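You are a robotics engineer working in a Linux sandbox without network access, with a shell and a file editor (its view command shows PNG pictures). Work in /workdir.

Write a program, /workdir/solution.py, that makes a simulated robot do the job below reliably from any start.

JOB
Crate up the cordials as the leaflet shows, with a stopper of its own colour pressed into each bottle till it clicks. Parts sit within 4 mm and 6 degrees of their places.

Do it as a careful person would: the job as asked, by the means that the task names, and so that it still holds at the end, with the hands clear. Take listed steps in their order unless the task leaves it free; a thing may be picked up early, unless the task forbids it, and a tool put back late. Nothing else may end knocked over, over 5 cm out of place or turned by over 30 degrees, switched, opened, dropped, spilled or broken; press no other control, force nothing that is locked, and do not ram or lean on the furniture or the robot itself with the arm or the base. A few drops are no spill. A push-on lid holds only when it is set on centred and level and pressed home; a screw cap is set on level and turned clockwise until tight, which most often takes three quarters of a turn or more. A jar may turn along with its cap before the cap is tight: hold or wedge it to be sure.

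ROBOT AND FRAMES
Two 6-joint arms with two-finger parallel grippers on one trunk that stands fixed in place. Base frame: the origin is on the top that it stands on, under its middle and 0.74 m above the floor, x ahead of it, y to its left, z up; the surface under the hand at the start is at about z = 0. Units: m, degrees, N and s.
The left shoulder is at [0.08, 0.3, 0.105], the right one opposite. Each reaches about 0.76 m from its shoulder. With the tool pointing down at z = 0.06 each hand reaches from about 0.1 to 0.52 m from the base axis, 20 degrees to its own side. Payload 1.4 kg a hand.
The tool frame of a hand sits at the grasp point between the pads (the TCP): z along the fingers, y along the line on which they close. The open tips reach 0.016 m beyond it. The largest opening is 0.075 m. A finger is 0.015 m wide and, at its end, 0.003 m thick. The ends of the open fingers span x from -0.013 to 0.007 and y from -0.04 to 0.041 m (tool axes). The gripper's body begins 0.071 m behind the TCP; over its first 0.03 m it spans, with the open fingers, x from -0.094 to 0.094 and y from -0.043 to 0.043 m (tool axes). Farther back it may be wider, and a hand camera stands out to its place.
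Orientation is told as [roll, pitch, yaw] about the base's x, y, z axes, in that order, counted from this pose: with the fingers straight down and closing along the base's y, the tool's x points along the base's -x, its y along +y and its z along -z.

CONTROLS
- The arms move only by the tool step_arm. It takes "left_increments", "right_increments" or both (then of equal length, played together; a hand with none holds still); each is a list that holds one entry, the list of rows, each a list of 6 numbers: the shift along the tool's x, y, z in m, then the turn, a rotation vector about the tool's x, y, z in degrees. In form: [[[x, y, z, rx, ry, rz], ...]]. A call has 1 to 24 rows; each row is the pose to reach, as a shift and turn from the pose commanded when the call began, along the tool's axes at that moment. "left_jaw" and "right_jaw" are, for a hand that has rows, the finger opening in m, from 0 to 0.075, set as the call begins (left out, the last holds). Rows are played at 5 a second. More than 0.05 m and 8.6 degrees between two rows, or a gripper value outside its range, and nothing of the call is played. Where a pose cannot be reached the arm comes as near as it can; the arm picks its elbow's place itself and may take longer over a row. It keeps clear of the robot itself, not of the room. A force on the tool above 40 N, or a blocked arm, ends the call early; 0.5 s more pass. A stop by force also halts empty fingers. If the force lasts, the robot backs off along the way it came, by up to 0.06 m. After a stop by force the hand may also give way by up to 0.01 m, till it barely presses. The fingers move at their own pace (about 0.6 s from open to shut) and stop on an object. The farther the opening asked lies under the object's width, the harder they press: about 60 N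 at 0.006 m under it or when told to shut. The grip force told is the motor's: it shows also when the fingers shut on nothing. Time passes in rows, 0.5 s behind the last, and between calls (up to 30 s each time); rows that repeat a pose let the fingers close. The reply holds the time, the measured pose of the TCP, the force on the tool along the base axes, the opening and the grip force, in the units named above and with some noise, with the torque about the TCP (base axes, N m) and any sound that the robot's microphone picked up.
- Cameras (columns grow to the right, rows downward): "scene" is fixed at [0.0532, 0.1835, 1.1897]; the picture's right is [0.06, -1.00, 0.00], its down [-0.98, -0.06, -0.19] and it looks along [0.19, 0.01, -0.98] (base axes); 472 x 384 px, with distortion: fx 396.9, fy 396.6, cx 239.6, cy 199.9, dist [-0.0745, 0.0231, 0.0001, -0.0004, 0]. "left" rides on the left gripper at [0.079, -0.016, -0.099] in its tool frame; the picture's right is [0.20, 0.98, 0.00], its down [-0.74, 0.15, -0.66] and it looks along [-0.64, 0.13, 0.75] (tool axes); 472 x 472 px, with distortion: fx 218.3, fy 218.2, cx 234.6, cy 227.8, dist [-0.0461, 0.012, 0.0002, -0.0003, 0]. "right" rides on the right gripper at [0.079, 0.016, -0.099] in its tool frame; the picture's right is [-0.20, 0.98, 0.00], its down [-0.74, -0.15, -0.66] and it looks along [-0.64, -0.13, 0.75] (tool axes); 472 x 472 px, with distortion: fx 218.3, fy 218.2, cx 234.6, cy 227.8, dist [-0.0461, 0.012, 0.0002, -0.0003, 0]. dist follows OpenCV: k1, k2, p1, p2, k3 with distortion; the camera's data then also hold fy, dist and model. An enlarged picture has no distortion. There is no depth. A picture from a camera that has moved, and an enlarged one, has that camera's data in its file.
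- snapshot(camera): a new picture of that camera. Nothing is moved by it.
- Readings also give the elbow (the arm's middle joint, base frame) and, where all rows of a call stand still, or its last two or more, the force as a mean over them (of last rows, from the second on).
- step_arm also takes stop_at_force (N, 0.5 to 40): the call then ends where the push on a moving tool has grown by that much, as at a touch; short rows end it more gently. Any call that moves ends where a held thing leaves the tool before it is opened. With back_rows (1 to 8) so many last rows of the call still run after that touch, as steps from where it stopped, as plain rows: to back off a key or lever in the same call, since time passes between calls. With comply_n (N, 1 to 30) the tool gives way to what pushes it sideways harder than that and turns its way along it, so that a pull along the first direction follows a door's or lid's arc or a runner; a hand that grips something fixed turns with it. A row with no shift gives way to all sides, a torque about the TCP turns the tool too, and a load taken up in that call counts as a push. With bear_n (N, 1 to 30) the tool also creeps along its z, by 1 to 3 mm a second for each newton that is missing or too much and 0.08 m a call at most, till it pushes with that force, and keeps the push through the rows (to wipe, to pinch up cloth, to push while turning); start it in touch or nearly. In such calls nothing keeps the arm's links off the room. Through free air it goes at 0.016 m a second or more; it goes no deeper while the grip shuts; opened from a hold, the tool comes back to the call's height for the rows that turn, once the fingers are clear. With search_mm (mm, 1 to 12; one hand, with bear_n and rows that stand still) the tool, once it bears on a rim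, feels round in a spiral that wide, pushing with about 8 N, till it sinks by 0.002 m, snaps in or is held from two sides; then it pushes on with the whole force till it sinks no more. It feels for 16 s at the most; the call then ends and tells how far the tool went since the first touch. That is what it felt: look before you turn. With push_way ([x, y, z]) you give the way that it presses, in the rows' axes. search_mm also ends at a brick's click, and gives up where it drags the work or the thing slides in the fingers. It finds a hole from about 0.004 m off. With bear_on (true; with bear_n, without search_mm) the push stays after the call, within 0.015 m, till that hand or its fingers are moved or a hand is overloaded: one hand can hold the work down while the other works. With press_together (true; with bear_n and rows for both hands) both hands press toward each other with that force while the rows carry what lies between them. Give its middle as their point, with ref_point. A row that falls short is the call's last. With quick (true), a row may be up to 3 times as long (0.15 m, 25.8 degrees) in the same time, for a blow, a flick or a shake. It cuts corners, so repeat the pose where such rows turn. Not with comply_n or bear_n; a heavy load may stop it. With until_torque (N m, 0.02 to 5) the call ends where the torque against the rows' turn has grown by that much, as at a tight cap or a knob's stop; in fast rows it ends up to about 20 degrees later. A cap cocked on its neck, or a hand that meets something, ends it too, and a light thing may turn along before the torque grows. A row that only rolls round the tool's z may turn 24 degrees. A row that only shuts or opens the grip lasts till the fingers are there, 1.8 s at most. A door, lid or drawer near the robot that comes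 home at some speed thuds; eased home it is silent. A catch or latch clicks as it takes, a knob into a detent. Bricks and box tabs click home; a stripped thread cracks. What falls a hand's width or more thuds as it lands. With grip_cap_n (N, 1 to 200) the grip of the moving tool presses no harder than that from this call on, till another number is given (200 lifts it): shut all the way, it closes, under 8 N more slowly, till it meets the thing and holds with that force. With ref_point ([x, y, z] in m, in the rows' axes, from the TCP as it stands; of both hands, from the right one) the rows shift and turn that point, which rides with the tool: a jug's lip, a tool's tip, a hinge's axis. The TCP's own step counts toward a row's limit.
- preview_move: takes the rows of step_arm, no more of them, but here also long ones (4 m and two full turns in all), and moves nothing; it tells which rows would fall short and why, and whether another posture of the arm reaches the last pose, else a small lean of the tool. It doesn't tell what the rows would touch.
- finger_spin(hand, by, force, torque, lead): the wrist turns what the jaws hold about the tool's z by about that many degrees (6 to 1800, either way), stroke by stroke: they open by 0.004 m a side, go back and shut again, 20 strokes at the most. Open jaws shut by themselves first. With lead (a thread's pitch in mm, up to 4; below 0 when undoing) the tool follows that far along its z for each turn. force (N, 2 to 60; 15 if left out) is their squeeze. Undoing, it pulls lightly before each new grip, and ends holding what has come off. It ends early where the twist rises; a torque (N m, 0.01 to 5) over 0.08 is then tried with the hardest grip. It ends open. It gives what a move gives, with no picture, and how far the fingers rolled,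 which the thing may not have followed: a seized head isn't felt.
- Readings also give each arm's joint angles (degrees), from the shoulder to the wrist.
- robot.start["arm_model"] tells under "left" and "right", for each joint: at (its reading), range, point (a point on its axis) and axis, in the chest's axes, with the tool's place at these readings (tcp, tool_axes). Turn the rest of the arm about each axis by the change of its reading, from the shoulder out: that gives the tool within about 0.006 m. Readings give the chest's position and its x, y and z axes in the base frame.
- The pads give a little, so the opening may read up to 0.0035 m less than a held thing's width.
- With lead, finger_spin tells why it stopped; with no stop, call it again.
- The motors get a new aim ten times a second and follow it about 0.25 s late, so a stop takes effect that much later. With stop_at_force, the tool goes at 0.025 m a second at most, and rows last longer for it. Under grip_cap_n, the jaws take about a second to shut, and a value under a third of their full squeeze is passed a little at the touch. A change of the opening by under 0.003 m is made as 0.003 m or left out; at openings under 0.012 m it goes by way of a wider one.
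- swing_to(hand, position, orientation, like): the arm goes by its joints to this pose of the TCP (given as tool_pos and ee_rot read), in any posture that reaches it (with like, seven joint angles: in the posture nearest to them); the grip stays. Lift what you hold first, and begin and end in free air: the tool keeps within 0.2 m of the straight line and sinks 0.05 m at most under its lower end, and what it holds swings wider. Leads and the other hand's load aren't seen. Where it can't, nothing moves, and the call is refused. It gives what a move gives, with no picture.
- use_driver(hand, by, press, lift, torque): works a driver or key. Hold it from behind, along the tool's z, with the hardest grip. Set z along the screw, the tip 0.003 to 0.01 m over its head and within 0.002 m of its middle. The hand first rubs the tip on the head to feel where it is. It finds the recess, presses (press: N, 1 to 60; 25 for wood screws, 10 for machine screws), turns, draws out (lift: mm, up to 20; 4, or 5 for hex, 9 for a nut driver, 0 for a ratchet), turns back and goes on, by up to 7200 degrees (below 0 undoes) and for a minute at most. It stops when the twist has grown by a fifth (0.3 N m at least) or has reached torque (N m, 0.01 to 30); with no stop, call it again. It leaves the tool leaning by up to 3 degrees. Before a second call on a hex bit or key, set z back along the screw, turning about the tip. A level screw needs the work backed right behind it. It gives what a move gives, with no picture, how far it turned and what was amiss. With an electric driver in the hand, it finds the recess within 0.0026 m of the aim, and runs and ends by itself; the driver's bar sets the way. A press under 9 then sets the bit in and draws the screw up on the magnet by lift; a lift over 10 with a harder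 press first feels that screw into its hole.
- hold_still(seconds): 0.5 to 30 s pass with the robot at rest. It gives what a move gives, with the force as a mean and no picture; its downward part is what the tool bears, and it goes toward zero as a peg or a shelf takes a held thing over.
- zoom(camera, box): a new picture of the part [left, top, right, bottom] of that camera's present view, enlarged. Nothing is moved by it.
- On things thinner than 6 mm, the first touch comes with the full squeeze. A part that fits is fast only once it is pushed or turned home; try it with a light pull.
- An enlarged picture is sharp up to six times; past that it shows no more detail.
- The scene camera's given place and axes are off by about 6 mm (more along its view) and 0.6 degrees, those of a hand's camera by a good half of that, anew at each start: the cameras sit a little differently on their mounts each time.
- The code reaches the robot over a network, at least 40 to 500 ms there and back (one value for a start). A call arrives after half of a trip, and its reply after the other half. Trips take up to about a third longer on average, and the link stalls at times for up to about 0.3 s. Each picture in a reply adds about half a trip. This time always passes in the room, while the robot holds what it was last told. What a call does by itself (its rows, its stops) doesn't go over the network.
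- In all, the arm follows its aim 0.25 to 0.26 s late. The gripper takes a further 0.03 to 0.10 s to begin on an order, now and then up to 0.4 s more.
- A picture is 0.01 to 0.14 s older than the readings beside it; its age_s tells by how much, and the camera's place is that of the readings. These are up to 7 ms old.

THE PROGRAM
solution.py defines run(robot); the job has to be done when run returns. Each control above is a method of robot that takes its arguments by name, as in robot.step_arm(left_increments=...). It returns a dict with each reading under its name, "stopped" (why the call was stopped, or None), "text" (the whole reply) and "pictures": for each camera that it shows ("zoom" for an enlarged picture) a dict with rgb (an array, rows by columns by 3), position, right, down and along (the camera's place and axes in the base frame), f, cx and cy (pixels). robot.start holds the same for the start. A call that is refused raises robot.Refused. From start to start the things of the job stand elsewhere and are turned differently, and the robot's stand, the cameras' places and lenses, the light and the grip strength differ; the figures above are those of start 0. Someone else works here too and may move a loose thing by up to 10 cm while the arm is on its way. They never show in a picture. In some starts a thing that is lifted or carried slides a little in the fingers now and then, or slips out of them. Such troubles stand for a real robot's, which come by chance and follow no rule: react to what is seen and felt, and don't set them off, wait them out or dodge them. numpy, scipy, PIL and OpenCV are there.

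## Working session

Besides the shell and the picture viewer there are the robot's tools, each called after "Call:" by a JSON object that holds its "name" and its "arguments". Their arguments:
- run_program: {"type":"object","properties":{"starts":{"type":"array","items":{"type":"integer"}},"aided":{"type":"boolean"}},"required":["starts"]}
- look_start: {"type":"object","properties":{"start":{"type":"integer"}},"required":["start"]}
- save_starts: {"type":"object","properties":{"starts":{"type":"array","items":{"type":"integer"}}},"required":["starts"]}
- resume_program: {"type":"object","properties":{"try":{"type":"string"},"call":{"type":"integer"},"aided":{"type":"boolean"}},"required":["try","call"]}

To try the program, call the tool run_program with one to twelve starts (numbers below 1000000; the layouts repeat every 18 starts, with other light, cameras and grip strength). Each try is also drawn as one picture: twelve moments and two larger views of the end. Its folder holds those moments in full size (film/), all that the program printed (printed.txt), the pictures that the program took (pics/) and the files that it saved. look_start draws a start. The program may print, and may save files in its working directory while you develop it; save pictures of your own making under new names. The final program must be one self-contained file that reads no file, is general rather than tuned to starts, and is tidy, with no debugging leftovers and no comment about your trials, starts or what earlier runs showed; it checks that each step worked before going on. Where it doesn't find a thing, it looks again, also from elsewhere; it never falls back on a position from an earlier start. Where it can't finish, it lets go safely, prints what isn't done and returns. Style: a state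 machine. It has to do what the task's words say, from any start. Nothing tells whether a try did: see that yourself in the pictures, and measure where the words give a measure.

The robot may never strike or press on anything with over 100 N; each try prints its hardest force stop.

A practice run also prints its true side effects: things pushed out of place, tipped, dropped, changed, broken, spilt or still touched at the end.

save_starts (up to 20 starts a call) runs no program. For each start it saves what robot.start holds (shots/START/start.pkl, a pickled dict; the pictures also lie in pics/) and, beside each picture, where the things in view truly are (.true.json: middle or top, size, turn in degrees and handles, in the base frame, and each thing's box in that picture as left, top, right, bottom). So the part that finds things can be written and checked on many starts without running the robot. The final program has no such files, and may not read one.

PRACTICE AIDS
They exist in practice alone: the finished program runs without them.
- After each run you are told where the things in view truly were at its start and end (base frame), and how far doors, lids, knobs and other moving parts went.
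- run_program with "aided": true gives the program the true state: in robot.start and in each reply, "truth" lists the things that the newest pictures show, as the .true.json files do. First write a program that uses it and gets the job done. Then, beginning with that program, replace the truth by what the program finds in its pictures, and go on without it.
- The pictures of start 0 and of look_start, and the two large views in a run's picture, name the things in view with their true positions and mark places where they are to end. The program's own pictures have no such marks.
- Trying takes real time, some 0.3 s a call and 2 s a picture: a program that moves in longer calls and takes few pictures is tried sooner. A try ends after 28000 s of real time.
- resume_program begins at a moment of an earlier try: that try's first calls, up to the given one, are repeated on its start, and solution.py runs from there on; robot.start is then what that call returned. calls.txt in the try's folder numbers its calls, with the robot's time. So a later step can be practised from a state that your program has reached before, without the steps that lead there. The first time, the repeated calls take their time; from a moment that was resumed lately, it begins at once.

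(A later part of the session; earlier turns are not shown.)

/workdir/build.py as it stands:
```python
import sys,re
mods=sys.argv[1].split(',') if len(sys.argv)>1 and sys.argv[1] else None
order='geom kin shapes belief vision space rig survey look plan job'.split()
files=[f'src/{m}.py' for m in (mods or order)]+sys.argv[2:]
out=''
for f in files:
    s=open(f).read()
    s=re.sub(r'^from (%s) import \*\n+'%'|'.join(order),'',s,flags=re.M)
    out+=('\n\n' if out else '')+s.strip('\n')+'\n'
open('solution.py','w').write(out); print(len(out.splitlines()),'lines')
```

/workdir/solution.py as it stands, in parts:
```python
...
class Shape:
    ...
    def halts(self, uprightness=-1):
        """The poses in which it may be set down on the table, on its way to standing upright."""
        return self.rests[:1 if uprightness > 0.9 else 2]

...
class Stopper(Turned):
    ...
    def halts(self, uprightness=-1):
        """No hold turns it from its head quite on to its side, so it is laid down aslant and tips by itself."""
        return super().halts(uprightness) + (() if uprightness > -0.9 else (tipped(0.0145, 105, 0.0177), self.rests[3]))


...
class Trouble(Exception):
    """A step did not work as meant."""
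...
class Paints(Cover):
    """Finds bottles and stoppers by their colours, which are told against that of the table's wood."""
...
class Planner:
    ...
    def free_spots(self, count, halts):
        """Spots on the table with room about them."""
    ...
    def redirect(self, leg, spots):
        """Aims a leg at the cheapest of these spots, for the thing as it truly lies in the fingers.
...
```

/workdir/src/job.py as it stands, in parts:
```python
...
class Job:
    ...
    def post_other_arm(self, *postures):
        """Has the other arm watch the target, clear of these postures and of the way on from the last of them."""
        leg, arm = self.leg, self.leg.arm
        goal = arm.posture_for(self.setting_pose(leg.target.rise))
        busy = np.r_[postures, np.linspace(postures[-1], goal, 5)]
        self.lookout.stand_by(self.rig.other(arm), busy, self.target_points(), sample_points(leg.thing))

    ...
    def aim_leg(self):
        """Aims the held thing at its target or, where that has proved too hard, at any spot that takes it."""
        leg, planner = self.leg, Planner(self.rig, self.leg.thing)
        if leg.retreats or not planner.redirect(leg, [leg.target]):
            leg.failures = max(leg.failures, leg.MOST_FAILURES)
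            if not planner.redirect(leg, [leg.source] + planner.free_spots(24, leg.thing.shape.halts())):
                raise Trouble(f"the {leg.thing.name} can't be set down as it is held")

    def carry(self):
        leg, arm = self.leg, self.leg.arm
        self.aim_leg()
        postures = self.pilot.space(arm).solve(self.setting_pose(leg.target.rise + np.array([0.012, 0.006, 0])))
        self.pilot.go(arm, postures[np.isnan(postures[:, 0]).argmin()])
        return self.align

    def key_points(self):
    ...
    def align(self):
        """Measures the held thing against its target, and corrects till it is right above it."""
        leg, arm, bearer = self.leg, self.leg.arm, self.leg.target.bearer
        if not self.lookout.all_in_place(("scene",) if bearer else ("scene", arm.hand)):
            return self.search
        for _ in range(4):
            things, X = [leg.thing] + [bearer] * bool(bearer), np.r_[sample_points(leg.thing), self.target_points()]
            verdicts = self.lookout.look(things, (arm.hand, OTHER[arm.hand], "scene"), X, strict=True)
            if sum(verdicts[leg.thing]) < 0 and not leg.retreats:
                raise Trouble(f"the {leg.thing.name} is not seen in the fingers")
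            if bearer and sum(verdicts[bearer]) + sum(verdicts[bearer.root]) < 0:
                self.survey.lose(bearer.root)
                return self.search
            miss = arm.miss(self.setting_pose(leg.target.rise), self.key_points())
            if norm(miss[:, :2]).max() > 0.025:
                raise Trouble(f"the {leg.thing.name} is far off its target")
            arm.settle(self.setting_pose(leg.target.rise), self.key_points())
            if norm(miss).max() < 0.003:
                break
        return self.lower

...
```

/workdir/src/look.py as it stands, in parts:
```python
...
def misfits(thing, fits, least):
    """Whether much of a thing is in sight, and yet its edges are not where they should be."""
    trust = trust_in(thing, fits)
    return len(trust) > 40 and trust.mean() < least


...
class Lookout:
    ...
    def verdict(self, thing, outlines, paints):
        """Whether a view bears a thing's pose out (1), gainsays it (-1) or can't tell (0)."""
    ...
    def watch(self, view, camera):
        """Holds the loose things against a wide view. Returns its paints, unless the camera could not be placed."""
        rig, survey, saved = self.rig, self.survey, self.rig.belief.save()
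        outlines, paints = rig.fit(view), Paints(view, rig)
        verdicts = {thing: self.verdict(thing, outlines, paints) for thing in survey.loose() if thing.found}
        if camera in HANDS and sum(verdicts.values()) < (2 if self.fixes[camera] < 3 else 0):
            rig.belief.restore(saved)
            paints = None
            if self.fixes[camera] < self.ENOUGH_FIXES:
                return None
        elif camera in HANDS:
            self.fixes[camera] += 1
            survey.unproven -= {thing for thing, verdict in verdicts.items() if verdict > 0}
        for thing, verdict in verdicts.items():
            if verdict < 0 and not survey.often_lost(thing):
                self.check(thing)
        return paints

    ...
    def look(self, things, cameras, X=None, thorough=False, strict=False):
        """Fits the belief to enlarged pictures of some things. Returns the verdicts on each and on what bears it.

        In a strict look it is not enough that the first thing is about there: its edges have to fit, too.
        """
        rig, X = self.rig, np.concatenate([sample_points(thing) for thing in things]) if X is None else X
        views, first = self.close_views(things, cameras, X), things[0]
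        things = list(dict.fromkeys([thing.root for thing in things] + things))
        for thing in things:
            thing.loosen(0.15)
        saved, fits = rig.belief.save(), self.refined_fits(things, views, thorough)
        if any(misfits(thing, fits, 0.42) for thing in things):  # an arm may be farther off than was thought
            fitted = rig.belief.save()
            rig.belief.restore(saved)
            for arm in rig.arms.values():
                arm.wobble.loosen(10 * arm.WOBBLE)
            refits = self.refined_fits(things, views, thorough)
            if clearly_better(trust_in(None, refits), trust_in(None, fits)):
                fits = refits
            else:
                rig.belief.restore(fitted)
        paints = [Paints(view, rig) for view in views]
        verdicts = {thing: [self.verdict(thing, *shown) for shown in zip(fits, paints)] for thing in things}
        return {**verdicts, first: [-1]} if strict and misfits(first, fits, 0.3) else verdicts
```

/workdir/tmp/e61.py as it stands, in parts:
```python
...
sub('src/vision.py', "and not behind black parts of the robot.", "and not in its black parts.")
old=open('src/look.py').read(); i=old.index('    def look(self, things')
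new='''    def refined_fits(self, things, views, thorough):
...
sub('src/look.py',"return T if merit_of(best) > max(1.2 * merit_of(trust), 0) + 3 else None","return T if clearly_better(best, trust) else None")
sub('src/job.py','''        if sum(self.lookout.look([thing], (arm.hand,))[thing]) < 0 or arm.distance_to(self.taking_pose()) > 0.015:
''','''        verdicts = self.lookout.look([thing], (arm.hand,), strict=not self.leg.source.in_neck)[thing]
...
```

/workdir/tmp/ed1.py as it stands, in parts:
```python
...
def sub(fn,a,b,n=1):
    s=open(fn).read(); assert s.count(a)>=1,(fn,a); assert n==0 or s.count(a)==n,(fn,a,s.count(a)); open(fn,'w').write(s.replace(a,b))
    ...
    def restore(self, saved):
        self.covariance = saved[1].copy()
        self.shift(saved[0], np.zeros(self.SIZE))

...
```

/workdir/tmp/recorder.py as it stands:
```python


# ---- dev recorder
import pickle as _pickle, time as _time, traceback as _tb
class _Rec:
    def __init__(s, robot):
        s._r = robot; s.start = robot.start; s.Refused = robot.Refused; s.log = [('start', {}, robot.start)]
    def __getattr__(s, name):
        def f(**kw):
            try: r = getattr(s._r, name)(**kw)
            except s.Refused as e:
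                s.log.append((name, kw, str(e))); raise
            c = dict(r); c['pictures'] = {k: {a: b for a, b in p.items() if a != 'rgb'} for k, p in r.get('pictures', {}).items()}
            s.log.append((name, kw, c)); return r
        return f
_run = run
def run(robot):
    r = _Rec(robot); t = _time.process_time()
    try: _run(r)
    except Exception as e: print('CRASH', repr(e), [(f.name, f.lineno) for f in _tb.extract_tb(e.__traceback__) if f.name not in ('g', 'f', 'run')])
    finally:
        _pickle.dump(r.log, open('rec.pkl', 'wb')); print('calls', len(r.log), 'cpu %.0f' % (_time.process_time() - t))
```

```bash
cd /workdir; ls runs | tail -15; ./lg 027_start84 825 1060 | grep -v "fit scene 0\|glide" | cut -c1-190 | head -150
```

```text
024_start81
025_start84
025_start85
025_start86
025_start87
025_start88
025_start89
025_start90
025_start91
025_start92
025_start93
025_start94
025_start95
026_start84
027_start84
 825 RECOVER
 827 CHOOSE
 827 APPROACH plum stopper [ 351.5 -262.8 172.3] right lean 36 [ 0. 0. 27.] price 0.9 to [ 351.8 -263. 158.1]
 828 go left [-42. 10. -8. -55. -38. 11.] miss [4.1 1.5 0.2]
 830 go right [ 4. -12. 6. -29. 5. 9.] miss [-1.4 -1.2 0.2]
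 831 TRUTH NEW cordial crate [ 377. -226. 37.] -98.0 0
 831 TRUTH NEW long divider [ 377. -225. 51.] -98.0 0
 831 TRUTH NEW short divider [ 374. -254. 51.] 171.0 1
 831 TRUTH NEW short divider [ 381. -197. 51.] 173.0 0
 831 TRUTH NEW plum cordial bottle [ 416. -171. 91.] -153.0 0
 831 TRUTH NEW apple cordial bottle [ 408. -228. 91.] -63.0 0
 831 TRUTH NEW rhubarb cordial bottle [ 357. -163. 91.] -161.0 0
 831 TRUTH NEW rhubarb cordial bottle [ 400. -286. 91.] -167.0 0
 831 TRUTH NEW apple cordial bottle [ 349. -221. 91.] 44.0 0
 831 TRUTH NEW plum cordial bottle [ 339. -277. 91.] 102.0 0
 831 TRUTH NEW purple stopper [ 416. -171. 174.] 166.0 0
 831 TRUTH NEW yellow stopper [ 349. -221. 174.] 132.0 0
 831 TRUTH NEW pink stopper [ 400. -286. 174.] 105.0 0
 831 TRUTH NEW pink stopper [ 357. -163. 174.] -31.0 0
 831 TRUTH NEW yellow stopper [ 408. -228. 174.] 168.0 0
 831 TRUTH NEW purple stopper [ 343. -272. 183.] -173.0 79
 832 fit right 0.68 0.33 0.74 0.21 0.27 0.25 0.23 0.38 0.51 0.58 0.33 0.54 0.26 0.45 0.24 0.46
 833 go right [ 4. -12. 6. -29. 5. 9.] miss [-0.4 -0.6 -0.9]
 833 REACH
 834 fit right stopper n55 s0.30 err[ 8.3 9. -5.7] tilt 0.9/79
 834 fit right stopper n55 s0.28 err[ 8. 8.4 -5.8] tilt 0.8/79
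 837 fit right stopper n56 s0.20 err[ 7.3 8.8 -5.7] tilt 1.0/79
 837 fit right stopper n56 s0.21 err[ 8.3 8.9 -5.7] tilt 0.9/79
 838 GRASP
 839 LOWER
 841 PRESS
 845 STOPPED stopped in row 11 (right hand): the force on the tool passed its limit at 40 N (the readings are from after the stop); the commanded pose is now the m
 846 RELEASE
 849 VERIFY
 851 fit right stopper n46 s0.07 err[ 8.4 8.7 -10.3] tilt 0.1/80
 851 fit left stopper n37 s0.14 err[ 7.9 8.2 -10.3] tilt 0.1/80
 851 BETTER crate [ 0.5 -0.2 -0. -0. 0. 0.3] err[11. 16.3 -0.3] tilt 0.1/0
 851 fit right stopper n55 s0.07 err[ 8.5 8.8 -10.4] tilt 0.1/80
 851 fit left stopper n37 s0.15 err[ 7.9 8.5 -10.3] tilt 0.1/80
 851 fit right stopper n55 s0.08 err[ 7.2 9.3 -10.4] tilt 0.1/80
 851 fit left stopper n38 s0.11 err[ 7.5 8.5 -10.3] tilt 0.1/80
 851 NEG plum stopper left seen 1.00 match 0.13 n38 s0.11 err[ 7.5 8.5 -10.3] tilt 0.1/80
 851 TROUBLE the plum stopper did not click
 851 RECOVER
 852 CHOOSE
 852 APPROACH plum stopper [ 351.5 -263.5 172.7] right lean 36 [ 0. 0. 27.] price 2.4 to [ 351.5 -263.5 158.2]
 853 go right [ 3. -11. 6. -30. 6. 10.] miss [-1.8 -0.1 -0.5]
 855 fit right 0.67 0.34 0.67 0.35 0.26 0.24 0.15 0.52 0.52 0.53 0.33 0.52 0.31 0.44 0.26 0.55
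 856 go right [ 3. -11. 6. -30. 6. 10.] miss [-1.5 -0.8 -1. ]
 856 REACH
 857 fit right stopper n55 s0.23 err[ 8.7 10.1 -4.8] tilt 1.7/80
 857 fit right stopper n55 s0.21 err[ 8.5 10. -4.8] tilt 1.7/80
 860 fit right stopper n55 s0.24 err[ 8.6 10.7 -4.8] tilt 1.7/80
 860 fit right stopper n55 s0.24 err[ 8.9 10. -4.8] tilt 1.7/80
 860 GRASP
 861 LIFT
 863 fit right stopper n56 s0.23 err[ 8. 10.6 -5. ] tilt 2.1/78 | bottle n63 s0.33 err[11.4 15.4 -0.8] tilt 0.1/0 miss [ 2.3 0.1 27.3]
 863 BETTER plum stopper [ 11.7 -0.9 -0.5 -2.2 -18.9 0.2] err[ 8. 10.6 -5. ] tilt 2.1/78
 863 fit right stopper n53 s0.38 err[15.2 12. -6.4] tilt 20.8/78 | bottle n63 s0.33 err[11.4 15.4 -0.8] tilt 0.1/0 miss [14.1 2. 26.9]
 863 fit right stopper n64 s0.22 err[ 8. 10.7 -5. ] tilt 2.1/78 | bottle n64 s0.34 err[11.4 15.6 -0.8] tilt 0.1/0 miss [ 2.2 0. 27.4]
 863 BETTER plum stopper [ 12.1 -1. -0.5 -2.3 -19.5 0.2] err[ 8. 10.7 -5. ] tilt 2.1/78
 863 fit right stopper n57 s0.38 err[16.1 12.3 -6.7] tilt 21.9/78 | bottle n63 s0.38 err[11.4 15.6 -0.8] tilt 0.1/0 miss [15.2 2.2 26.7]
 864 CARRY
 865 go right [ 4. 1. -10. -12. 1. -2.] miss [0.2 0.4 0.7]
 865 ALIGN
 868 fit right stopper n69 s0.40 err[13.5 11.5 -8.2] tilt 4.3/69 | bottle n100 s0.40 err[11.8 15.8 -0.8] tilt 0.1/0 miss [ 1. -0.2 33.2]
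 868 fit left stopper n64 s0.16 err[13.5 11.1 -8.2] tilt 4.3/69 | bottle n50 s0.59 err[11.7 15.4 -0.8] tilt 0.1/0 miss [ 1. -0.2 33.2]
 868 BETTER plum stopper [ 7.3 -1.2 -0.1 -2.6 -16.8 -0.3] err[13.5 11.1 -8.2] tilt 4.3/69
 868 fit right stopper n64 s0.47 err[17.1 11.2 -8.8] tilt 22.7/69 | bottle n103 s0.39 err[11.6 15.8 -0.8] tilt 0.1/0 miss [ 9.3 -0.9 33.7]
 868 fit left stopper n55 s0.09 err[16.9 10.7 -8.8] tilt 22.7/69 | bottle n49 s0.55 err[11.4 15.3 -0.8] tilt 0.1/0 miss [ 9.3 -0.9 33.7]
 868 fit right stopper n68 s0.38 err[12.7 11.3 -8.3] tilt 4.9/69 | bottle n103 s0.40 err[11.5 15.8 -0.8] tilt 0.1/0 miss [ 0.6 -0.5 33.1]
 868 fit left stopper n63 s0.14 err[12.7 11.4 -8.3] tilt 4.8/69 | bottle n56 s0.62 err[11.5 15.9 -0.8] tilt 0.1/0 miss [ 0.5 -0.5 33.1]
 868 BETTER plum stopper [ 7.1 -0.7 -0.2 -1.7 -16.6 -0.5] err[12.7 11.4 -8.3] tilt 4.8/69
 868 fit right stopper n63 s0.47 err[16.1 11.1 -8.3] tilt 24.2/69 | bottle n104 s0.45 err[11.8 15.7 -0.8] tilt 0.1/0 miss [ 8.5 -0.8 34.3]
 868 fit left stopper n54 s0.10 err[16. 11.2 -8.3] tilt 24.2/69 | bottle n55 s0.61 err[11.7 15.9 -0.8] tilt 0.1/0 miss [ 8.5 -0.8 34.3]
 868 NEG plum stopper left seen 0.72 match -0.23 n55 s0.09 err[16.9 10.7 -8.8] tilt 22.7/69
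 868 TROUBLE the plum stopper is not seen in the fingers
 868 RECOVER
 868 LIFT
 871 fit left stopper n64 s0.10 err[16.3 11.1 -7.5] tilt 22.7/69 | bottle n57 s0.60 err[11.4 15.3 -0.8] tilt 0.1/0 miss [10.7 -0.5 36.9]
 871 fit right stopper n63 s0.43 err[16.8 11. -7.5] tilt 24.5/69 | bottle n74 s0.42 err[11.5 15.3 -0.8] tilt 0.1/0 miss [11.5 -0.6 37.1]
 871 BETTER plum stopper [-1.2 0.2 3. -0. -1.5 -0.1] err[16.8 11. -7.5] tilt 24.5/69
 871 fit left stopper n62 s0.11 err[14.1 11.3 -5.4] tilt 25.9/69 | bottle n57 s0.60 err[11.4 15.3 -0.8] tilt 0.1/0 miss [ 9.3 -0.3 39.4]
 871 fit right stopper n59 s0.48 err[14.8 11.3 -6.1] tilt 28.9/69 | bottle n74 s0.42 err[11.5 15.3 -0.8] tilt 0.1/0 miss [10.5 -0.3 39.1]
 871 fit left stopper n62 s0.22 err[16.3 11.1 -7.5] tilt 22.7/69 | bottle n60 s0.63 err[11.4 15.3 -0.8] tilt 0.1/0 miss [10.7 -0.5 36.9]
 871 fit right stopper n63 s0.43 err[16.5 10.9 -8.1] tilt 24.8/69 | bottle n78 s0.41 err[11.4 15.2 -0.8] tilt 0.1/0 miss [11.4 -0.6 36.6]
 871 NEG plum stopper left seen 0.75 match -0.11 n62 s0.11 err[14.8 11.3 -6.1] tilt 28.9/69
 871 TROUBLE the plum stopper is not seen in the fingers
 871 RECOVER
 871 LIFT
 874 fit left stopper n62 s0.09 err[15.3 10.5 -6.6] tilt 28.8/69 | bottle n57 s0.61 err[11.5 15.3 -0.8] tilt 0.1/0 miss [10.9 0. 40.5]
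 874 fit right stopper n55 s0.52 err[15.2 10.4 -6.4] tilt 29.5/69 | bottle n71 s0.43 err[11.6 15.3 -0.8] tilt 0.1/0 miss [10.9 -0.1 40.8]
 874 BETTER plum stopper [ 2.5 -0.2 0.8 -0.6 -8.9 -0.5] err[15.2 10.4 -6.4] tilt 29.5/69
 874 fit left stopper n61 s0.07 err[15.2 10.5 -5.9] tilt 38.4/69 | bottle n57 s0.60 err[11.5 15.3 -0.8] tilt 0.1/0 miss [12.8 -0.1 42.6]
 874 fit right stopper n55 s0.54 err[15.2 10.4 -5.6] tilt 39.7/69 | bottle n71 s0.43 err[11.6 15.3 -0.8] tilt 0.1/0 miss [13. -0.2 43.1]
 874 fit left stopper n63 s0.26 err[12.5 8.3 0.9] tilt 28.8/69 | bottle n59 s0.62 err[11.5 15.3 -0.8] tilt 0.1/0 miss [ 8.1 -2.4 48. ]
 874 fit right stopper n53 s0.44 err[11.7 10.2 0.9] tilt 28.8/69 | bottle n71 s0.36 err[11.5 15.3 -0.8] tilt 0.1/0 miss [ 7.3 -0.3 48. ]
 874 NEG plum stopper left seen 0.69 match -0.07 n61 s0.07 err[15.2 10.4 -5.6] tilt 39.7/69
 874 TROUBLE the plum stopper is not seen in the fingers
 874 RECOVER
 874 LIFT
 877 fit left stopper n61 s0.08 err[14.6 10.7 -5.3] tilt 39.7/69 | bottle n58 s0.63 err[11.5 15.3 -0.8] tilt 0.1/0 miss [14.5 0.1 45.4]
 877 fit right stopper n54 s0.56 err[14.6 10.6 -5.3] tilt 40.4/69 | bottle n70 s0.41 err[11.6 15.3 -0.8] tilt 0.1/0 miss [14.6 0.1 45.5]
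 877 BETTER plum stopper [ 8.3 -1. 6.1 -1.1 -22. -1.2] err[14.6 10.6 -5.3] tilt 40.4/69
 877 fit left stopper n52 s0.54 err[13.8 10.3 0.1] tilt 60.5/69 | bottle n58 s0.63 err[11.5 15.3 -0.8] tilt 0.1/0 miss [17.1 -0.3 54.8]
 877 fit right stopper n45 s0.34 err[13.8 10.3 0. ] tilt 60.6/69 | bottle n70 s0.41 err[11.6 15.3 -0.8] tilt 0.1/0 miss [17.1 -0.3 54.8]
 878 CARRY
 880 go right [-22. -6. 14. -17. 37. -97.] miss [ 0.9 1.5 -0.7]
 880 ALIGN
 884 fit right stopper n44 s0.32 err[ 7.8 16.8 -2.1] tilt 0.2/46 | bottle n16 s0.08 err[10.2 15.4 -0.8] tilt 0.1/0 miss [ 2.8 1.2 32.2]
 884 fit left stopper n66 s0.23 err[ 8.2 17.1 -2. ] tilt 0.2/46 | bottle n55 s0.60 err[10.6 15.9 -0.8] tilt 0.1/0 miss [ 2.8 1.1 32.3]
 884 fit scene stopper n25 s0.28 err[ 8.8 17.5 -1.8] tilt 0.4/46 | bottle n34 s0.41 err[11.2 15.7 -0.8] tilt 0.1/0 miss [ 2.9 1.8 32.5]
 884 BETTER plum stopper [ -1.3 1.1 -14.4 0.3 -3.4 1.2] err[ 8.8 17.5 -1.8] tilt 0.4/46
 884 fit right stopper n33 s0.38 err[ 10.5 19.7 -16.3] tilt 1.8/46 | bottle n29 s0.29 err[10.1 15.7 -0.8] tilt 0.1/0 miss [ 5.5 3.5 18.1]
 884 fit left stopper n67 s0.12 err[ 10.9 20. -16.2] tilt 1.8/46 | bottle n47 s0.61 err[10.5 16. -0.8] tilt 0.1/0 miss [ 5.5 3.5 18.2]
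 884 fit scene stopper n25 s0.32 err[ 11.2 19.7 -16.1] tilt 1.6/46 | bottle n32 s0.37 err[11.1 15.8 -0.8] tilt 0.1/0 miss [ 5.3 3.5 18.3]
 884 fit right stopper n44 s0.31 err[ 8. 13.4 -2.7] tilt 1.2/46 | bottle n16 s0.22 err[10.4 15.3 -0.9] tilt 0.1/0 miss [ 2.8 -1.5 31.7]
 884 fit left stopper n67 s0.27 err[ 8. 13.4 -3.1] tilt 0.7/46 | bottle n57 s0.60 err[10.5 15.4 -0.9] tilt 0.1/0 miss [ 2.6 -2.1 31.3]
 884 fit scene stopper n25 s0.19 err[ 8.9 14. -3. ] tilt 0.8/46 | bottle n41 s0.38 err[11.4 15.6 -0.8] tilt 0.1/0 miss [ 2.5 -1.7 31.3]
 884 NEG plum bottle right seen 0.36 match -1.00 n16 s0.08 err[11.2 15.7 -0.8] tilt 0.1/0
 890 fit right stopper n46 s0.31 err[ 8.1 18.4 -2.5] tilt 0.5/47 | bottle n14 s0.06 err[10.7 16.8 -0.8] tilt 0.1/0 miss [ 1.7 -1.5 21.9]
 890 fit left stopper n66 s0.18 err[ 8.2 18.1 -2.5] tilt 0.5/47 | bottle n62 s0.64 err[10.9 16.7 -0.8] tilt 0.1/0 miss [ 1.6 -1.7 21.9]
 890 fit scene stopper n25 s0.49 err[ 9. 18.4 -2.4] tilt 2.4/47 | bottle n34 s0.33 err[11.3 16.1 -0.8] tilt 0.1/0 miss [ 2.3 -0.2 21.9]
 890 BETTER plum stopper [ -6.2 -0.4 -16.9 -1.3 10.4 0.8] err[ 9. 18.4 -2.4] tilt 2.4/47
 890 fit right stopper n43 s0.46 err[ 10.8 23.6 -19.2] tilt 11.1/47 | bottle n23 s0.26 err[10.6 17. -0.8] tilt 0.1/0 miss [5.3 6.1 5.4]
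 890 fit left stopper n69 s0.18 err[ 10.8 23.2 -19.3] tilt 11.0/47 | bottle n30 s0.62 err[10.8 16.7 -0.8] tilt 0.1/0 miss [5.2 6.1 5.3]
 890 fit scene stopper n27 s0.33 err[ 11. 22.6 -19.6] tilt 11.9/47 | bottle n29 s0.40 err[11.1 16.3 -0.8] tilt 0.1/0 miss [5.2 6.1 5.1]
 890 fit right stopper n46 s0.34 err[ 8.1 15. -3.1] tilt 1.2/47 | bottle n15 s0.25 err[10.6 15.5 -0.8] tilt 0.1/0 miss [ 1.8 -3.3 21.2]
 890 fit left stopper n67 s0.23 err[ 8.1 15.1 -3.1] tilt 1.2/47 | bottle n63 s0.64 err[10.7 15.7 -0.8] tilt 0.1/0 miss [ 1.7 -3.4 21.2]
 890 fit scene stopper n26 s0.17 err[ 8.9 15.3 -3. ] tilt 1.1/47 | bottle n35 s0.34 err[11.5 15.6 -0.8] tilt 0.1/0 miss [ 1.6 -3.1 21.4]
 890 BETTER plum stopper [-10.2 1.2 -7.7 1.1 22.9 2.3] err[ 8.9 15.3 -3. ] tilt 1.1/47
 890 fit right stopper n42 s0.32 err[ 11.7 20.7 -10.7] tilt 23.0/47 | bottle n18 s0.30 err[10.9 15.8 -0.8] tilt 0.1/0 miss [ 7.5 6.8 14.8]
 890 fit left stopper n64 s0.15 err[ 11.7 20.7 -10.7] tilt 23.0/47 | bottle n52 s0.60 err[10.9 15.8 -0.8] tilt 0.1/0 miss [ 7.6 6.8 14.8]
 890 fit scene stopper n27 s0.43 err[12.3 20.6 -9.1] tilt 24.5/47 | bottle n34 s0.35 err[11.5 15.9 -0.8] tilt 0.1/0 miss [ 7.7 7.1 16.6]
 890 NEG plum stopper left seen 1.00 match -0.67 n69 s0.18 err[ 11. 22.6 -19.6] tilt 11.9/47
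 890 NEG plum bottle right seen 0.39 match -0.79 n23 s0.26 err[11.1 16.3 -0.8] tilt 0.1/0
 896 fit right stopper n46 s0.36 err[ 9.2 18.8 -20.5] tilt 0.1/50 | bottle n25 s0.17 err[10.8 16. -0.8] tilt 0.1/0 miss [ 1.6 -0.2 19.8]
 896 fit left stopper n74 s0.07 err[ 9.4 18.9 -20.4] tilt 0.1/50 | bottle n54 s0.63 err[11. 16.2 -0.8] tilt 0.1/0 miss [ 1.6 -0.3 20. ]
 896 fit scene stopper n22 s0.16 err[ 9.6 18.9 -20.4] tilt 0.2/50 | bottle n29 s0.41 err[11.3 15.8 -0.8] tilt 0.1/0 miss [ 1.5 0.1 19.9]
 896 BETTER plum stopper [ 1. -0.8 13.4 -0.1 0.4 0.2] err[ 9.6 18.9 -20.4] tilt 0.2/50
 896 fit right stopper n60 s0.46 err[ 8.2 18.1 -7.8] tilt 1.0/50 | bottle n27 s0.18 err[10.8 16. -0.8] tilt 0.1/0 miss [ 0.6 -0.7 32.5]
 896 fit left stopper n78 s0.15 err[ 8.4 18.2 -7.7] tilt 1.0/50 | bottle n65 s0.65 err[11. 16.2 -0.8] tilt 0.1/0 miss [ 0.6 -0.8 32.6]
 896 fit scene stopper n22 s0.25 err[ 8.7 18.2 -7.8] tilt 1.7/50 | bottle n32 s0.42 err[11.3 15.8 -0.8] tilt 0.1/0 miss [ 0.7 -0.3 32.5]
 896 fit right stopper n46 s0.36 err[ 9.6 16.9 -21. ] tilt 0.6/50 | bottle n27 s0.24 err[10.8 15.3 -0.8] tilt 0.1/0 miss [ 1.8 -1.3 19.3]
 896 fit left stopper n77 s0.08 err[ 9.6 16.9 -21. ] tilt 0.6/50 | bottle n54 s0.64 err[10.9 15.4 -0.8] tilt 0.1/0 miss [ 1.8 -1.4 19.3]
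 896 fit scene stopper n23 s0.20 err[ 10.1 17.6 -20.9] tilt 0.6/50 | bottle n34 s0.39 err[11.4 15.6 -0.8] tilt 0.1/0 miss [ 1.7 -0.9 19.5]
 896 BETTER plum stopper [-0. -1.9 16.1 -0.9 1.2 1.6] err[ 10.1 17.6 -20.9] tilt 0.6/50
 896 fit right stopper n58 s0.47 err[ 8.3 16.4 -7.5] tilt 3.1/50 | bottle n36 s0.36 err[11.1 15.1 -0.8] tilt 0.1/0 miss [ 0.5 -0.9 32.8]
 896 fit left stopper n81 s0.16 err[ 8.3 16.4 -7.5] tilt 3.1/50 | bottle n64 s0.60 err[11.1 15.1 -0.8] tilt 0.1/0 miss [ 0.5 -0.9 32.8]
 896 fit scene stopper n24 s0.25 err[ 8.9 17.4 -4.9] tilt 2.9/50 | bottle n37 s0.36 err[11.6 15.6 -0.8] tilt 0.1/0 miss [ 0.5 -0.5 35.4]
```

```bash
cd /workdir; cat tmp/trace.py; cat tmp/mkres.py; cat lg
```

```text
# ---- dev trace
import functools as _ft, pickle as _pk, os as _os
np.set_printoptions(precision=1, suppress=True, linewidth=220)
_log = open('log.txt', 'w'); _S = {'t': 0, 'truth': [], 'job': None, 'n': 0, 'pic': 0, 'seen': {}, 'stop': None}; _marks = []; _verd = []
def note(*a): print('%4d %4.0fs' % (_S['n'], _S['t']), *a, file=_log, flush=True)
_FL = dict(purple='plum', yellow='apple', pink='rhubarb', plum='plum', apple='apple', rhubarb='rhubarb')
def _tname(x):
    n = x['name'].split(); return n[-1] if n[-1] in ('crate', 'rack', 'block', 'leaflet') else x['name'] if n[-1] == 'divider' else _FL.get(n[0], '') + ' ' + n[-1]
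def _near(t):
    xs = [x for x in _S['truth'] if _tname(x) == t.name]
    return min(xs, key=lambda x: norm(x['centre'] - t.middle)) if xs and t.known else None
def _err(t):
    x = _near(t); return '' if x is None else 'err%s tilt %.1f/%.0f' % ((t.middle - x['centre']) * 1e3, tilt_of(t.pose) / DEG, x.get('tilt', -1))
def _wrap(cls, name, after):
    f = getattr(cls, name)
    @_ft.wraps(f)
    def g(self, *a, **k):
        r = f(self, *a, **k); after(self, r, *a, **k); return r
    setattr(cls, name, g)
def _cam(rig, view): return next(n for n, l in rig.lenses.items() if l.camera == view.camera)
def _call(rig, r, name, **k):
    _S['n'] += 1; _S['t'] = r.get('time_s', _S['t']); _S['pic'] += len(r.get('pictures', {})); _S['force'] = {h: r.get(h + '_ft_force') for h in HANDS}
    if r.get('pictures') and 'truth' in r:
        _S['truth'] = r['truth']['things'] if isinstance(r['truth'], dict) else r['truth']
        for x in _S['truth']:
            old = _S['seen'].setdefault(x['name'], []); c = np.array(x['centre']); held = any(a.load and a.load.name == _tname(x) for a in rig.arms.values()) or _S['job'].leg and _S['job'].leg.thing.name == _tname(x) and _S['state'] in ('verify', 'release')
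            if all(norm(c - o) > 0.007 for o in old):
                if _S['t'] > 100 and not held: note('TRUTH NEW', x['name'], c * 1e3, x.get('yaw'), x.get('tilt'))
                old.append(c)
    if r.get('stopped'): note('STOPPED', r['stopped'][:150])
    for l in r['text'].splitlines():
        if any(w in l for w in ('sound', 'click', 'thud', 'heard', 'reach')): note('TEXT', l[:150])
_wrap(Rig, 'call', _call)
def _fit(rig, r, view, wanted=None, search=True):
    j = _S['job']; cam = _cam(rig, view)
    if wanted: return
    _marks.append((_S['n'], cam, {t.name + str(k): (o.uv, o.trust) for k, (t, o) in enumerate(r.items()) if hasattr(o, 'trust')}))
    if j.leg and view.focal[0] not in (rig.lenses[cam].focal[0],):
        ts = [j.leg.thing] + ([j.leg.target.bearer] if j.leg.target.bearer and j.leg.arm.load else [])
        s = ' | '.join('%s n%d s%.2f %s' % (t.kind, len(r[t].edge), r[t].support, _err(t)) for t in ts if t in r)
        if j.leg.arm.load: s += ' miss %s' % (j.leg.arm.miss(j.setting_pose(), j.key_points()).mean(0) * 1e3)
        note('  fit', cam, s)
    else: note('  fit', cam, ' '.join('%.2f' % o.support for o in r.values()))
_wrap(Rig, 'fit', _fit)
def _verdict(l, r, thing, outlines, paints):
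    o = outlines.get(thing); x = _near(thing); a = paints.agreement(thing, l.rig.known(), l.rig.balls()) if thing.flavour else (0, 0)
    _verd.append(dict(n=_S['n'], state=_S['state'], cam=_cam(l.rig, paints.view), f=paints.view.focal[0], name=thing.name, v=r, seen=a[0], match=a[1], ne=len(o.edge) if o else 0, sup=o.support if o else 0, err=None if x is None else thing.middle - x['centre'], tilt=(tilt_of(thing.pose) / DEG, x and x.get('tilt')), bearer=type(thing.bearer).__name__, pos=thing.middle))
    if r < 0: note('  NEG', thing.name, _cam(l.rig, paints.view), 'seen %.2f match %.2f' % a, 'n%d s%.2f' % (_verd[-1]['ne'], _verd[-1]['sup']), _err(thing))
_wrap(Lookout, 'verdict', _verdict)
_wrap(Lookout, 'better_pose', lambda l, r, t, *a: r is not None and note('  BETTER', t.name, untwist(inv(t.pose) @ r) * np.repeat([1e3, 1 / DEG], 3), _err(t)))
_wrap(Survey, 'accept', lambda s, r, t, T, view: note('  FOUND', t.name, _cam(s.rig, view), t.middle * 1e3, _err(t)))
_wrap(Survey, 'lose', lambda s, r, t: note('  LOST', t.name, t.middle * 1e3))
def _glide(arm, r, T, *a, **k):
    j = _S['job']; P = j.key_points() if arm.load else np.zeros((1, 3))
    note('    glide', arm.hand[0], 'miss', arm.miss(T, P).mean(0) * 1e3, 'h %.1f' % (j.height() * 1e3) if arm.load else '', 'push %.1f' % arm.push, 'F', np.round(_S['force'][arm.hand]), 'jaw %.1f' % (arm.jaw * 1e3), 'tilt %.1f' % (norm(rotvec((inv(T) @ arm.pose)[:3, :3])) / DEG))
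_wrap(Drive, 'glide', _glide)
_wrap(Pilot, 'go', lambda p, r, arm, q, *a, **k: note('   go', arm.hand, (q / DEG).round(), 'miss', arm.miss(forward(arm.foot.value, q), np.zeros((1, 3)))[0] * 1e3))
def _state(name):
    f = getattr(Job, name)
    @_ft.wraps(f)
    def g(self, *a):
        _S['job'] = self; l = self.leg; _S['state'] = name
        note(name.upper(), *([l.thing.name, l.thing.middle * 1e3, l.arm.hand, 'lean %.0f' % (np.arctan2(l.hold.tool[0, 2], -l.hold.tool[2, 2]) / DEG), l.hold.point * 1e3, 'price %.1f' % l.price, 'to', l.target.pose[:3, 3] * 1e3] if name == 'approach' else []))
        if name == 'choose' and not self.legs:
            for t in self.rig.things: note('  THING', t.name, t.middle * 1e3 if t.known else 'MISSING', _err(t), 'unproven' * (t in self.survey.unproven))
            for a_ in self.rig.arms.values(): note('   zero', a_.zero.value / DEG, 'mount', untwist(inv(a_.nominal_mount) @ a_.mount.value) * np.repeat([1e3, 1 / DEG], 3), 'sd', np.sqrt(np.diag(self.rig.belief.covariance)[a_.mount.rows][:3]) * 1e3)
        if name in ('choose', 'recover', 'search'):
            robot, self.rig.robot = self.rig.robot, None; _os.makedirs('ck', exist_ok=True)
            try: _pk.dump((name, _dump(self)), open('ck/%04d.pkl' % _S['n'], 'wb'))
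            except Exception as e: note('ck failed', repr(e))
            self.rig.robot = robot
        if _S['stop'] and _S['stop'](self, name): return None
        try: return f(self, *a)
        except Trouble as e: note('TROUBLE', e); raise
    setattr(Job, name, g)
class _P(_pk.Pickler):
    def persistent_id(s, o): return o.__name__ if isinstance(o, type) and globals().get(o.__name__) is o and o.__module__ == Job.__module__ else None
class _U(_pk.Unpickler):
    def persistent_load(s, n): return globals()[n]
def _dump(job):
    import io, zlib; b = io.BytesIO(); rgb = {n: l.rgb for n, l in job.rig.lenses.items()}
    for l in job.rig.lenses.values(): l.rgb = None
    try: _P(b, 4).dump(job)
    finally:
        for n, l in job.rig.lenses.items(): l.rgb = rgb[n]
    return zlib.compress(b.getvalue(), 1)
def _load(fn):
    import io, zlib; name, b = _pk.load(open(fn, 'rb')); return name, _U(io.BytesIO(zlib.decompress(b))).load()
for _n in 'prepare search choose approach reach grasp draw lift carry align lower press release verify recover trace inspect give_up report'.split():
    if hasattr(Job, _n): _state(_n)
_run0 = run
def run(robot):
    try: _run0(robot)
    finally:
        _pk.dump(_marks, open('marks.pkl', 'wb')); _pk.dump(_verd, open('verd.pkl', 'wb')); print('pictures', _S['pic'], 'time', _S['t'], 'rss', __import__('resource').getrusage(0).ru_maxrss // 1024)
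# usage: mkres.py run n [stop-expression]: dev build that goes on from a checkpoint
import sys,subprocess,base64,pickle
run,n=sys.argv[1],int(sys.argv[2]); stop=sys.argv[3] if len(sys.argv)>3 else 'False'; extra=sys.argv[4] if len(sys.argv)>4 else 'pass'
b=base64.b64encode(open('runs/%s/ck/%04d.pkl'%(run,n),'rb').read()).decode()
open('tmp/_res.py','w').write('''
# ---- dev resume
_CK = %r
def run(robot):
    import base64, io, zlib
    name, b = _pk.loads(base64.b64decode(_CK)); job = _U(io.BytesIO(zlib.decompress(b))).load()
    job.rig.robot = robot; _S['n'] = %d; _S['job'] = job; job.prepare = getattr(job, name); job.troubles = 0
    _S['stop'] = lambda job, name: %s
    %s
    try: job.run()
    finally:
        _pk.dump(_marks, open('marks.pkl', 'wb')); _pk.dump(_verd, open('verd.pkl', 'wb')); print('pictures', _S['pic'], 'time', _S['t'])
''' % (b,n,stop,extra))
s=open('tmp/trace.py').read().replace("robot, self.rig.robot = self.rig.robot, None;","robot, self.rig.robot = self.rig.robot, None; self.__dict__.pop('prepare', None);"); open('tmp/_trace.py','w').write(s)
subprocess.run(['./py','build.py','','tmp/_trace.py','tmp/_res.py','tmp/recorder.py'])
#!/bin/bash
# lg run a b
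awk -v a=$2 -v b=$3 '$1>=a&&$1<=b' runs/$1/log.txt | cut -c1-5,12-170 | sed 's/  */ /g'
```

```bash
cd /workdir; cp -r src src_027; cat > tmp/ed90.py <<'E'
from ed1 import sub
f='src/job.py'
sub(f,'''            if not planner.redirect(leg, [leg.source] + planner.free_spots(24, leg.thing.shape.halts())):
''','''            spots = [leg.source] * (not leg.source.in_neck) + planner.free_spots(24, leg.thing.shape.halts())
            if not planner.redirect(leg, spots):
''')
sub(f,'''            if sum(verdicts[leg.thing]) < 0 and not leg.retreats:
                raise Trouble(f"the {leg.thing.name} is not seen in the fingers")
            if bearer and''','''            if sum(verdicts[leg.thing]) < 0:
                if leg.retreats:
                    break
                raise Trouble(f"the {leg.thing.name} is not seen in the fingers")
            if bearer and''')
f='src/look.py'
sub(f,'''        In a strict look it is not enough that the first thing is about there: its edges have to fit, too.
''','''        In a strict look it is not enough that the first thing is about there: its edges have to fit, too, or else
        nothing is learnt from the pictures.
''')
sub(f,'''        paints = [Paints(view, rig) for view in views]
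        verdicts = {thing: [self.verdict(thing, *shown) for shown in zip(fits, paints)] for thing in things}
        return {**verdicts, first: [-1]} if strict and misfits(first, fits, 0.3) else verdicts
''','''        if strict and misfits(first, fits, 0.3):
            rig.belief.restore(before)
            return {thing: [-1] * (thing is first) for thing in things}
        paints = [Paints(view, rig) for view in views]
        return {thing: [self.verdict(thing, *shown) for shown in zip(fits, paints)] for thing in things}
''')
sub(f,'rig.belief.restore(before)','rig.belief.restore(saved)')
E
./py tmp/ed90.py; ./py build.py; awk 'length>120' solution.py; ./py tmp/unused.py; ./py tmp/mkres.py 025_start84 825
```

```text
2716 lines
never read: {}
marks 337 {'step'}
edges 341 {'eye'}
edges 451 {'eye'}
2848 lines
```

Call:
{"name": "resume_program", "arguments": {"try": "025_start84", "call": 825, "aided": true}}

```text
start 84: the program ran to its end; ended at 2044 s after 286 calls; force stops 1, the hardest at 41 N; side effects: none; picture: runs/028_start84/film.png
truly, at the start (base frame, m): cordial crate middle [0.377, -0.225, 0.037], turned -87.0 degrees; long divider middle [0.354, 0.048, 0.055], turned -125.0 degrees; short divider middle [0.272, 0.105, 0.055], turned -125.0 degrees; short divider middle [0.313, 0.076, 0.055], turned -125.0 degrees; plum cordial bottle middle [0.144, -0.551, 0.083], turned 117.0 degrees; apple cordial bottle middle [0.478, -0.523, 0.083], turned -128.0 degrees; rhubarb cordial bottle middle [0.369, -0.527, 0.083], turned 140.0 degrees; rhubarb cordial bottle middle [0.522, -0.408, 0.083], turned 143.0 degrees; apple cordial bottle middle [0.322, -0.405, 0.083], turned -10.0 degrees; plum cordial bottle middle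 [0.531, -0.231, 0.083], turned 128.0 degrees; purple stopper middle [0.251, -0.441, 0.015], turned 114.0 degrees; yellow stopper middle [0.503, -0.317, 0.015], turned 138.0 degrees; pink stopper middle [0.188, -0.157, 0.015], turned 124.0 degrees; pink stopper middle [0.375, -0.628, 0.015], turned -93.0 degrees; yellow stopper middle [0.148, -0.47, 0.015], turned 63.0 degrees; purple stopper middle [0.285, -0.178, 0.013], turned 30.0 degrees
truly, at the end (base frame, m): cordial crate middle [0.378, -0.226, 0.037], turned -98.0 degrees; long divider middle [0.377, -0.225, 0.051], turned -98.0 degrees; short divider middle [0.374, -0.254, 0.051], turned 171.0 degrees; short divider middle [0.381, -0.197, 0.051], turned 173.0 degrees; plum cordial bottle middle [0.416, -0.171, 0.091], turned -153.0 degrees; apple cordial bottle middle [0.408, -0.228, 0.091], turned -63.0 degrees; rhubarb cordial bottle middle [0.357, -0.163, 0.091], turned -161.0 degrees; rhubarb cordial bottle middle [0.4, -0.286, 0.091], turned -167.0 degrees; apple cordial bottle middle [0.35, -0.221, 0.091], turned 44.0 degrees; plum cordial bottle middle [0.34, -0.278, 0.091], turned 103.0 degrees; purple stopper middle [0.416, -0.171, 0.174], turned 166.0 degrees; yellow stopper middle [0.35, -0.221, 0.174], turned 132.0 degrees; pink stopper middle [0.4, -0.286, 0.174], turned 105.0 degrees; pink stopper middle [0.357, -0.163, 0.174], turned -31.0 degrees; yellow stopper middle [0.408, -0.228, 0.174], turned 168.0 degrees; purple stopper middle [0.34, -0.278, 0.174], turned -43.0 degrees
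Trouble: the plum stopper did not click.
Trouble: the right arm was stopped.
Trouble: the right arm was stopped.
Trouble: swing_to was refused: it found no way there; nothing moved.
Trouble: the plum stopper is not seen where it was set down.
The crate is packed and all bottles are stoppered.
pictures 120 time 2043.2
calls 287 cpu 63
```

```bash
cd /workdir; ./lg 028_start84 825 1120 | grep -v "fit scene 0\|glide\|TRUTH NEW.*\(crate\|divider\|bottle\)" | cut -c1-170 | grep -v " fit " | head -120
```

```text
 825 RECOVER
 827 CHOOSE
 827 APPROACH plum stopper [ 351.5 -262.8 172.3] right lean 36 [ 0. 0. 27.] price 0.9 to [ 351.8 -263. 158.1]
 828 go left [-42. 10. -8. -55. -38. 11.] miss [4.1 2.3 1.3]
 830 go right [ 4. -12. 6. -29. 5. 9.] miss [-1.9 -1.4 0.4]
 831 TRUTH NEW purple stopper [ 416. -171. 174.] 166.0 0
 831 TRUTH NEW yellow stopper [ 349. -221. 174.] 132.0 0
 831 TRUTH NEW pink stopper [ 400. -286. 174.] 105.0 0
 831 TRUTH NEW pink stopper [ 357. -163. 174.] -31.0 0
 831 TRUTH NEW yellow stopper [ 408. -228. 174.] 168.0 0
 831 TRUTH NEW purple stopper [ 343. -272. 183.] -173.0 79
 833 go right [ 4. -12. 6. -29. 5. 9.] miss [-0.3 0.9 -0.5]
 833 REACH
 836 GRASP
 837 LOWER
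 839 PRESS
 842 STOPPED stopped in row 12 (right hand): the force on the tool passed its limit at 41 N (the readings are from after the stop); the commanded pose is now the m
 843 RELEASE
 846 VERIFY
 848 TROUBLE the plum stopper did not click
 848 RECOVER
 849 CHOOSE
 849 APPROACH plum stopper [ 354.5 -261.3 174.9] right lean 36 [ 0. 0. 27.] price 2.4 to [ 353.1 -262.4 158.2]
 850 go right [ -1. -9. 3. -25. 18. 30.] miss [-0.2 1.3 -0.2]
 853 go right [ -1. -9. 3. -25. 18. 30.] miss [ 1.5 -1.6 -0.6]
 853 REACH
 854 BETTER plum stopper [ 0.4 -0.6 1.6 -0.8 -1.4 -0. ] err[10.5 10. -8. ] tilt 1.6/80
 859 GRASP
 860 LIFT
 862 BETTER plum stopper [ 17.4 -2. -0. -1.3 -21.5 -1.1] err[10.2 10.2 -9.5] tilt 1.0/80
 862 BETTER plum stopper [ 17.4 -2. 0.8 -1.3 -22.5 -1.2] err[10.2 9.4 -9.6] tilt 1.1/80
 863 CARRY
 868 TEXT right hand out of reach, approached as far as the arm can: row 13 (row 13: the arm would meet the other arm; short by 0.006 m and 1.0 degrees)
 869 TROUBLE the right arm was stopped
 869 RECOVER
 869 LIFT
 871 BETTER plum stopper [ 2.3 0.2 2.9 0.3 -12.6 -0.2] err[ 4.5 17.6 -5.2] tilt 15.3/70
 872 CARRY
 873 TEXT right hand out of reach, approached as far as the arm can: row 2 (row 2: the arm would meet the other arm; short by 0.004 m and 2.0 degrees)
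 874 TROUBLE the right arm was stopped
 874 RECOVER
 874 LIFT
 877 CARRY
 878 TEXT right hand out of reach, approached as far as the arm can: row 5 (row 5: the arm would meet the other arm; short by 0.003 m and 1.0 degrees)
 878 TROUBLE swing_to was refused: it found no way there; nothing moved
 878 RECOVER
 878 LIFT
 881 CARRY
 885 go right [ 31. -13. 40. -25. 1. -14.] miss [ 2.4 -1.3 1.7]
 885 ALIGN
 891 LOWER
 899 RELEASE
 902 VERIFY
 903 NEG plum stopper right seen 1.00 match -0.37 n60 s0.03 err[12.2 19.1 -0.5] tilt 0.0/90
 903 LOST plum stopper [ 172.2 -196.9 14.5]
 903 TROUBLE the plum stopper is not seen where it was set down
 903 RECOVER
 905 SEARCH
 918 FOUND plum stopper scene [487.4 485.2 15. ] err[ 71.4 657.2 -159. ] tilt 87.7/0
 919 BETTER plum stopper [ 10.6 2.3 46.4 166.3 -1.4 -44.1] err[ 70.3 656.6 -159. ] tilt 85.7/0
 937 NEG plum stopper left seen 0.26 match -1.00 n0 s0.00 err[ 69.6 637.1 -161. ] tilt 64.9/0
 941 NEG plum stopper right seen 1.00 match -1.00 n24 s0.06 err[ 69.4 637. -161. ] tilt 65.1/0
 943 NEG plum stopper right seen 1.00 match -1.00 n30 s0.13 err[ 70. 637. -161.] tilt 65.2/0
 943 LOST plum stopper [486. 465. 13.]
 960 FOUND plum stopper scene [ 164.5 -215.3 13. ] err[ 4.5 0.7 -2. ] tilt 70.5/90
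 976 CHOOSE
 976 APPROACH plum stopper [ 164.1 -216.5 12.7] right lean 60 [ 0. 0. 27.7] price 6.4 to [ 352.4 -263.1 158.2]
 977 go left [-35. 0. 2. -74. -29. -45.] miss [ 0.6 1.9 -2.4]
 978 go right [ 44. -38. 16. -10. -6. 16.] miss [1.4 1. 1.9]
 981 go right [ 44. -2. 36. -21. -6. 16.] miss [ 0.8 -1.4 1.7]
 981 REACH
 982 BETTER plum stopper [ 4.3 -0.8 40.5 -176.7 0.7 21.8] err[ 2.1 2.9 -2. ] tilt 77.0/90
 982 CHOOSE
 982 APPROACH plum stopper [ 168.9 -203.2 15. ] right lean -110 [ 0. 0. 22.] price 15.0 to [ 171.3 -126.6 15. ]
 983 go left [-62. -28. 10. -23. 4. -2.] miss [-0.8 -1.2 1.8]
 985 go right [ 42. -41. 17. -11. -5. 10.] miss [-0.6 -1.3 0.5]
 988 go right [ 41. 6. 32. -16. -4. 11.] miss [0.3 0.5 2.5]
 988 REACH
 991 GRASP
 992 LIFT
 994 BETTER plum stopper [-2.2 -0.3 -0.8 -1. 0.2 -0.1] err[10.1 12.4 0.4] tilt 87.6/90
 995 CARRY
 997 go right [ 31. -9. 45. -32. 19. -82.] miss [ 0.1 -1.6 -1.2]
 997 ALIGN
1009 LOWER
1015 RELEASE
1018 VERIFY
1021 CHOOSE
1021 APPROACH plum stopper [ 165.1 -113.1 14.5] right lean 80 [ 0. 0. 22.] price 6.0 to [ 352.4 -263.1 158.2]
1022 go left [-44. -20. -2. -31. -9. -33.] miss [ 0.1 -1.3 1.3]
1025 go right [ 70. -23. 11. -11. -6. 57.] miss [-2.6 0.3 -0.2]
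1028 go right [ 71. -1. 33. -27. -7. 57.] miss [-0.4 -1.1 2.6]
1028 REACH
1035 GRASP
1036 LIFT
1039 CARRY
1042 go right [ -3. -46. 57. -90. 17. 5.] miss [ 0.5 0.3 -0.5]
1042 ALIGN
1061 BETTER plum stopper [ 0. 0.1 0. -0.3 -0. 0. ] err[11.8 14.8 -0.1] tilt 0.4/1
1061 LOWER
1067 RELEASE
1070 VERIFY
1073 CHOOSE
1073 APPROACH plum stopper [ 352.9 -262.7 174.3] right lean 36 [ 0. 0. 27.] price 3.9 to [ 353.2 -262.4 158.2]
1074 go left [-40. 17. -17. -60. -46. -23.] miss [-2.5 0.7 -0.5]
1076 go right [ 1. -10. 4. -27. 13. 21.] miss [-1.9 -0.6 1.3]
1079 go right [ 1. -10. 4. -27. 13. 21.] miss [-1.5 -1.1 0.9]
1079 REACH
1083 GRASP
1084 LIFT
1087 CARRY
1088 go right [ 1. -10. 6. -28. 13. 20.] miss [-0. 0.4 -0.3]
1088 ALIGN
1095 LOWER
1101 PRESS
1102 TEXT heard: snap
1102 RELEASE
1105 VERIFY
1107 CHOOSE
1107 INSPECT
```

```bash
cd /workdir; cat > tmp/ed91.py <<'E'
from ed1 import sub
f='src/job.py'
sub(f,'''    def carry(self):
        leg, arm = self.leg, self.leg.arm
        self.aim_leg()
''','''    def carry(self):
        """Brings the held thing over its target. After a failure the other arm first makes room anew."""
        leg, arm = self.leg, self.leg.arm
        self.aim_leg()
        if leg.failures:
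            self.post_other_arm(arm.joints)
''')
E
./py tmp/ed91.py; ./py build.py; awk 'length>120' solution.py; cp solution.py tmp/final_029.py; cp -r src src_029; ./py build.py "" tmp/trace.py tmp/recorder.py
```

```text
2719 lines
2838 lines
```

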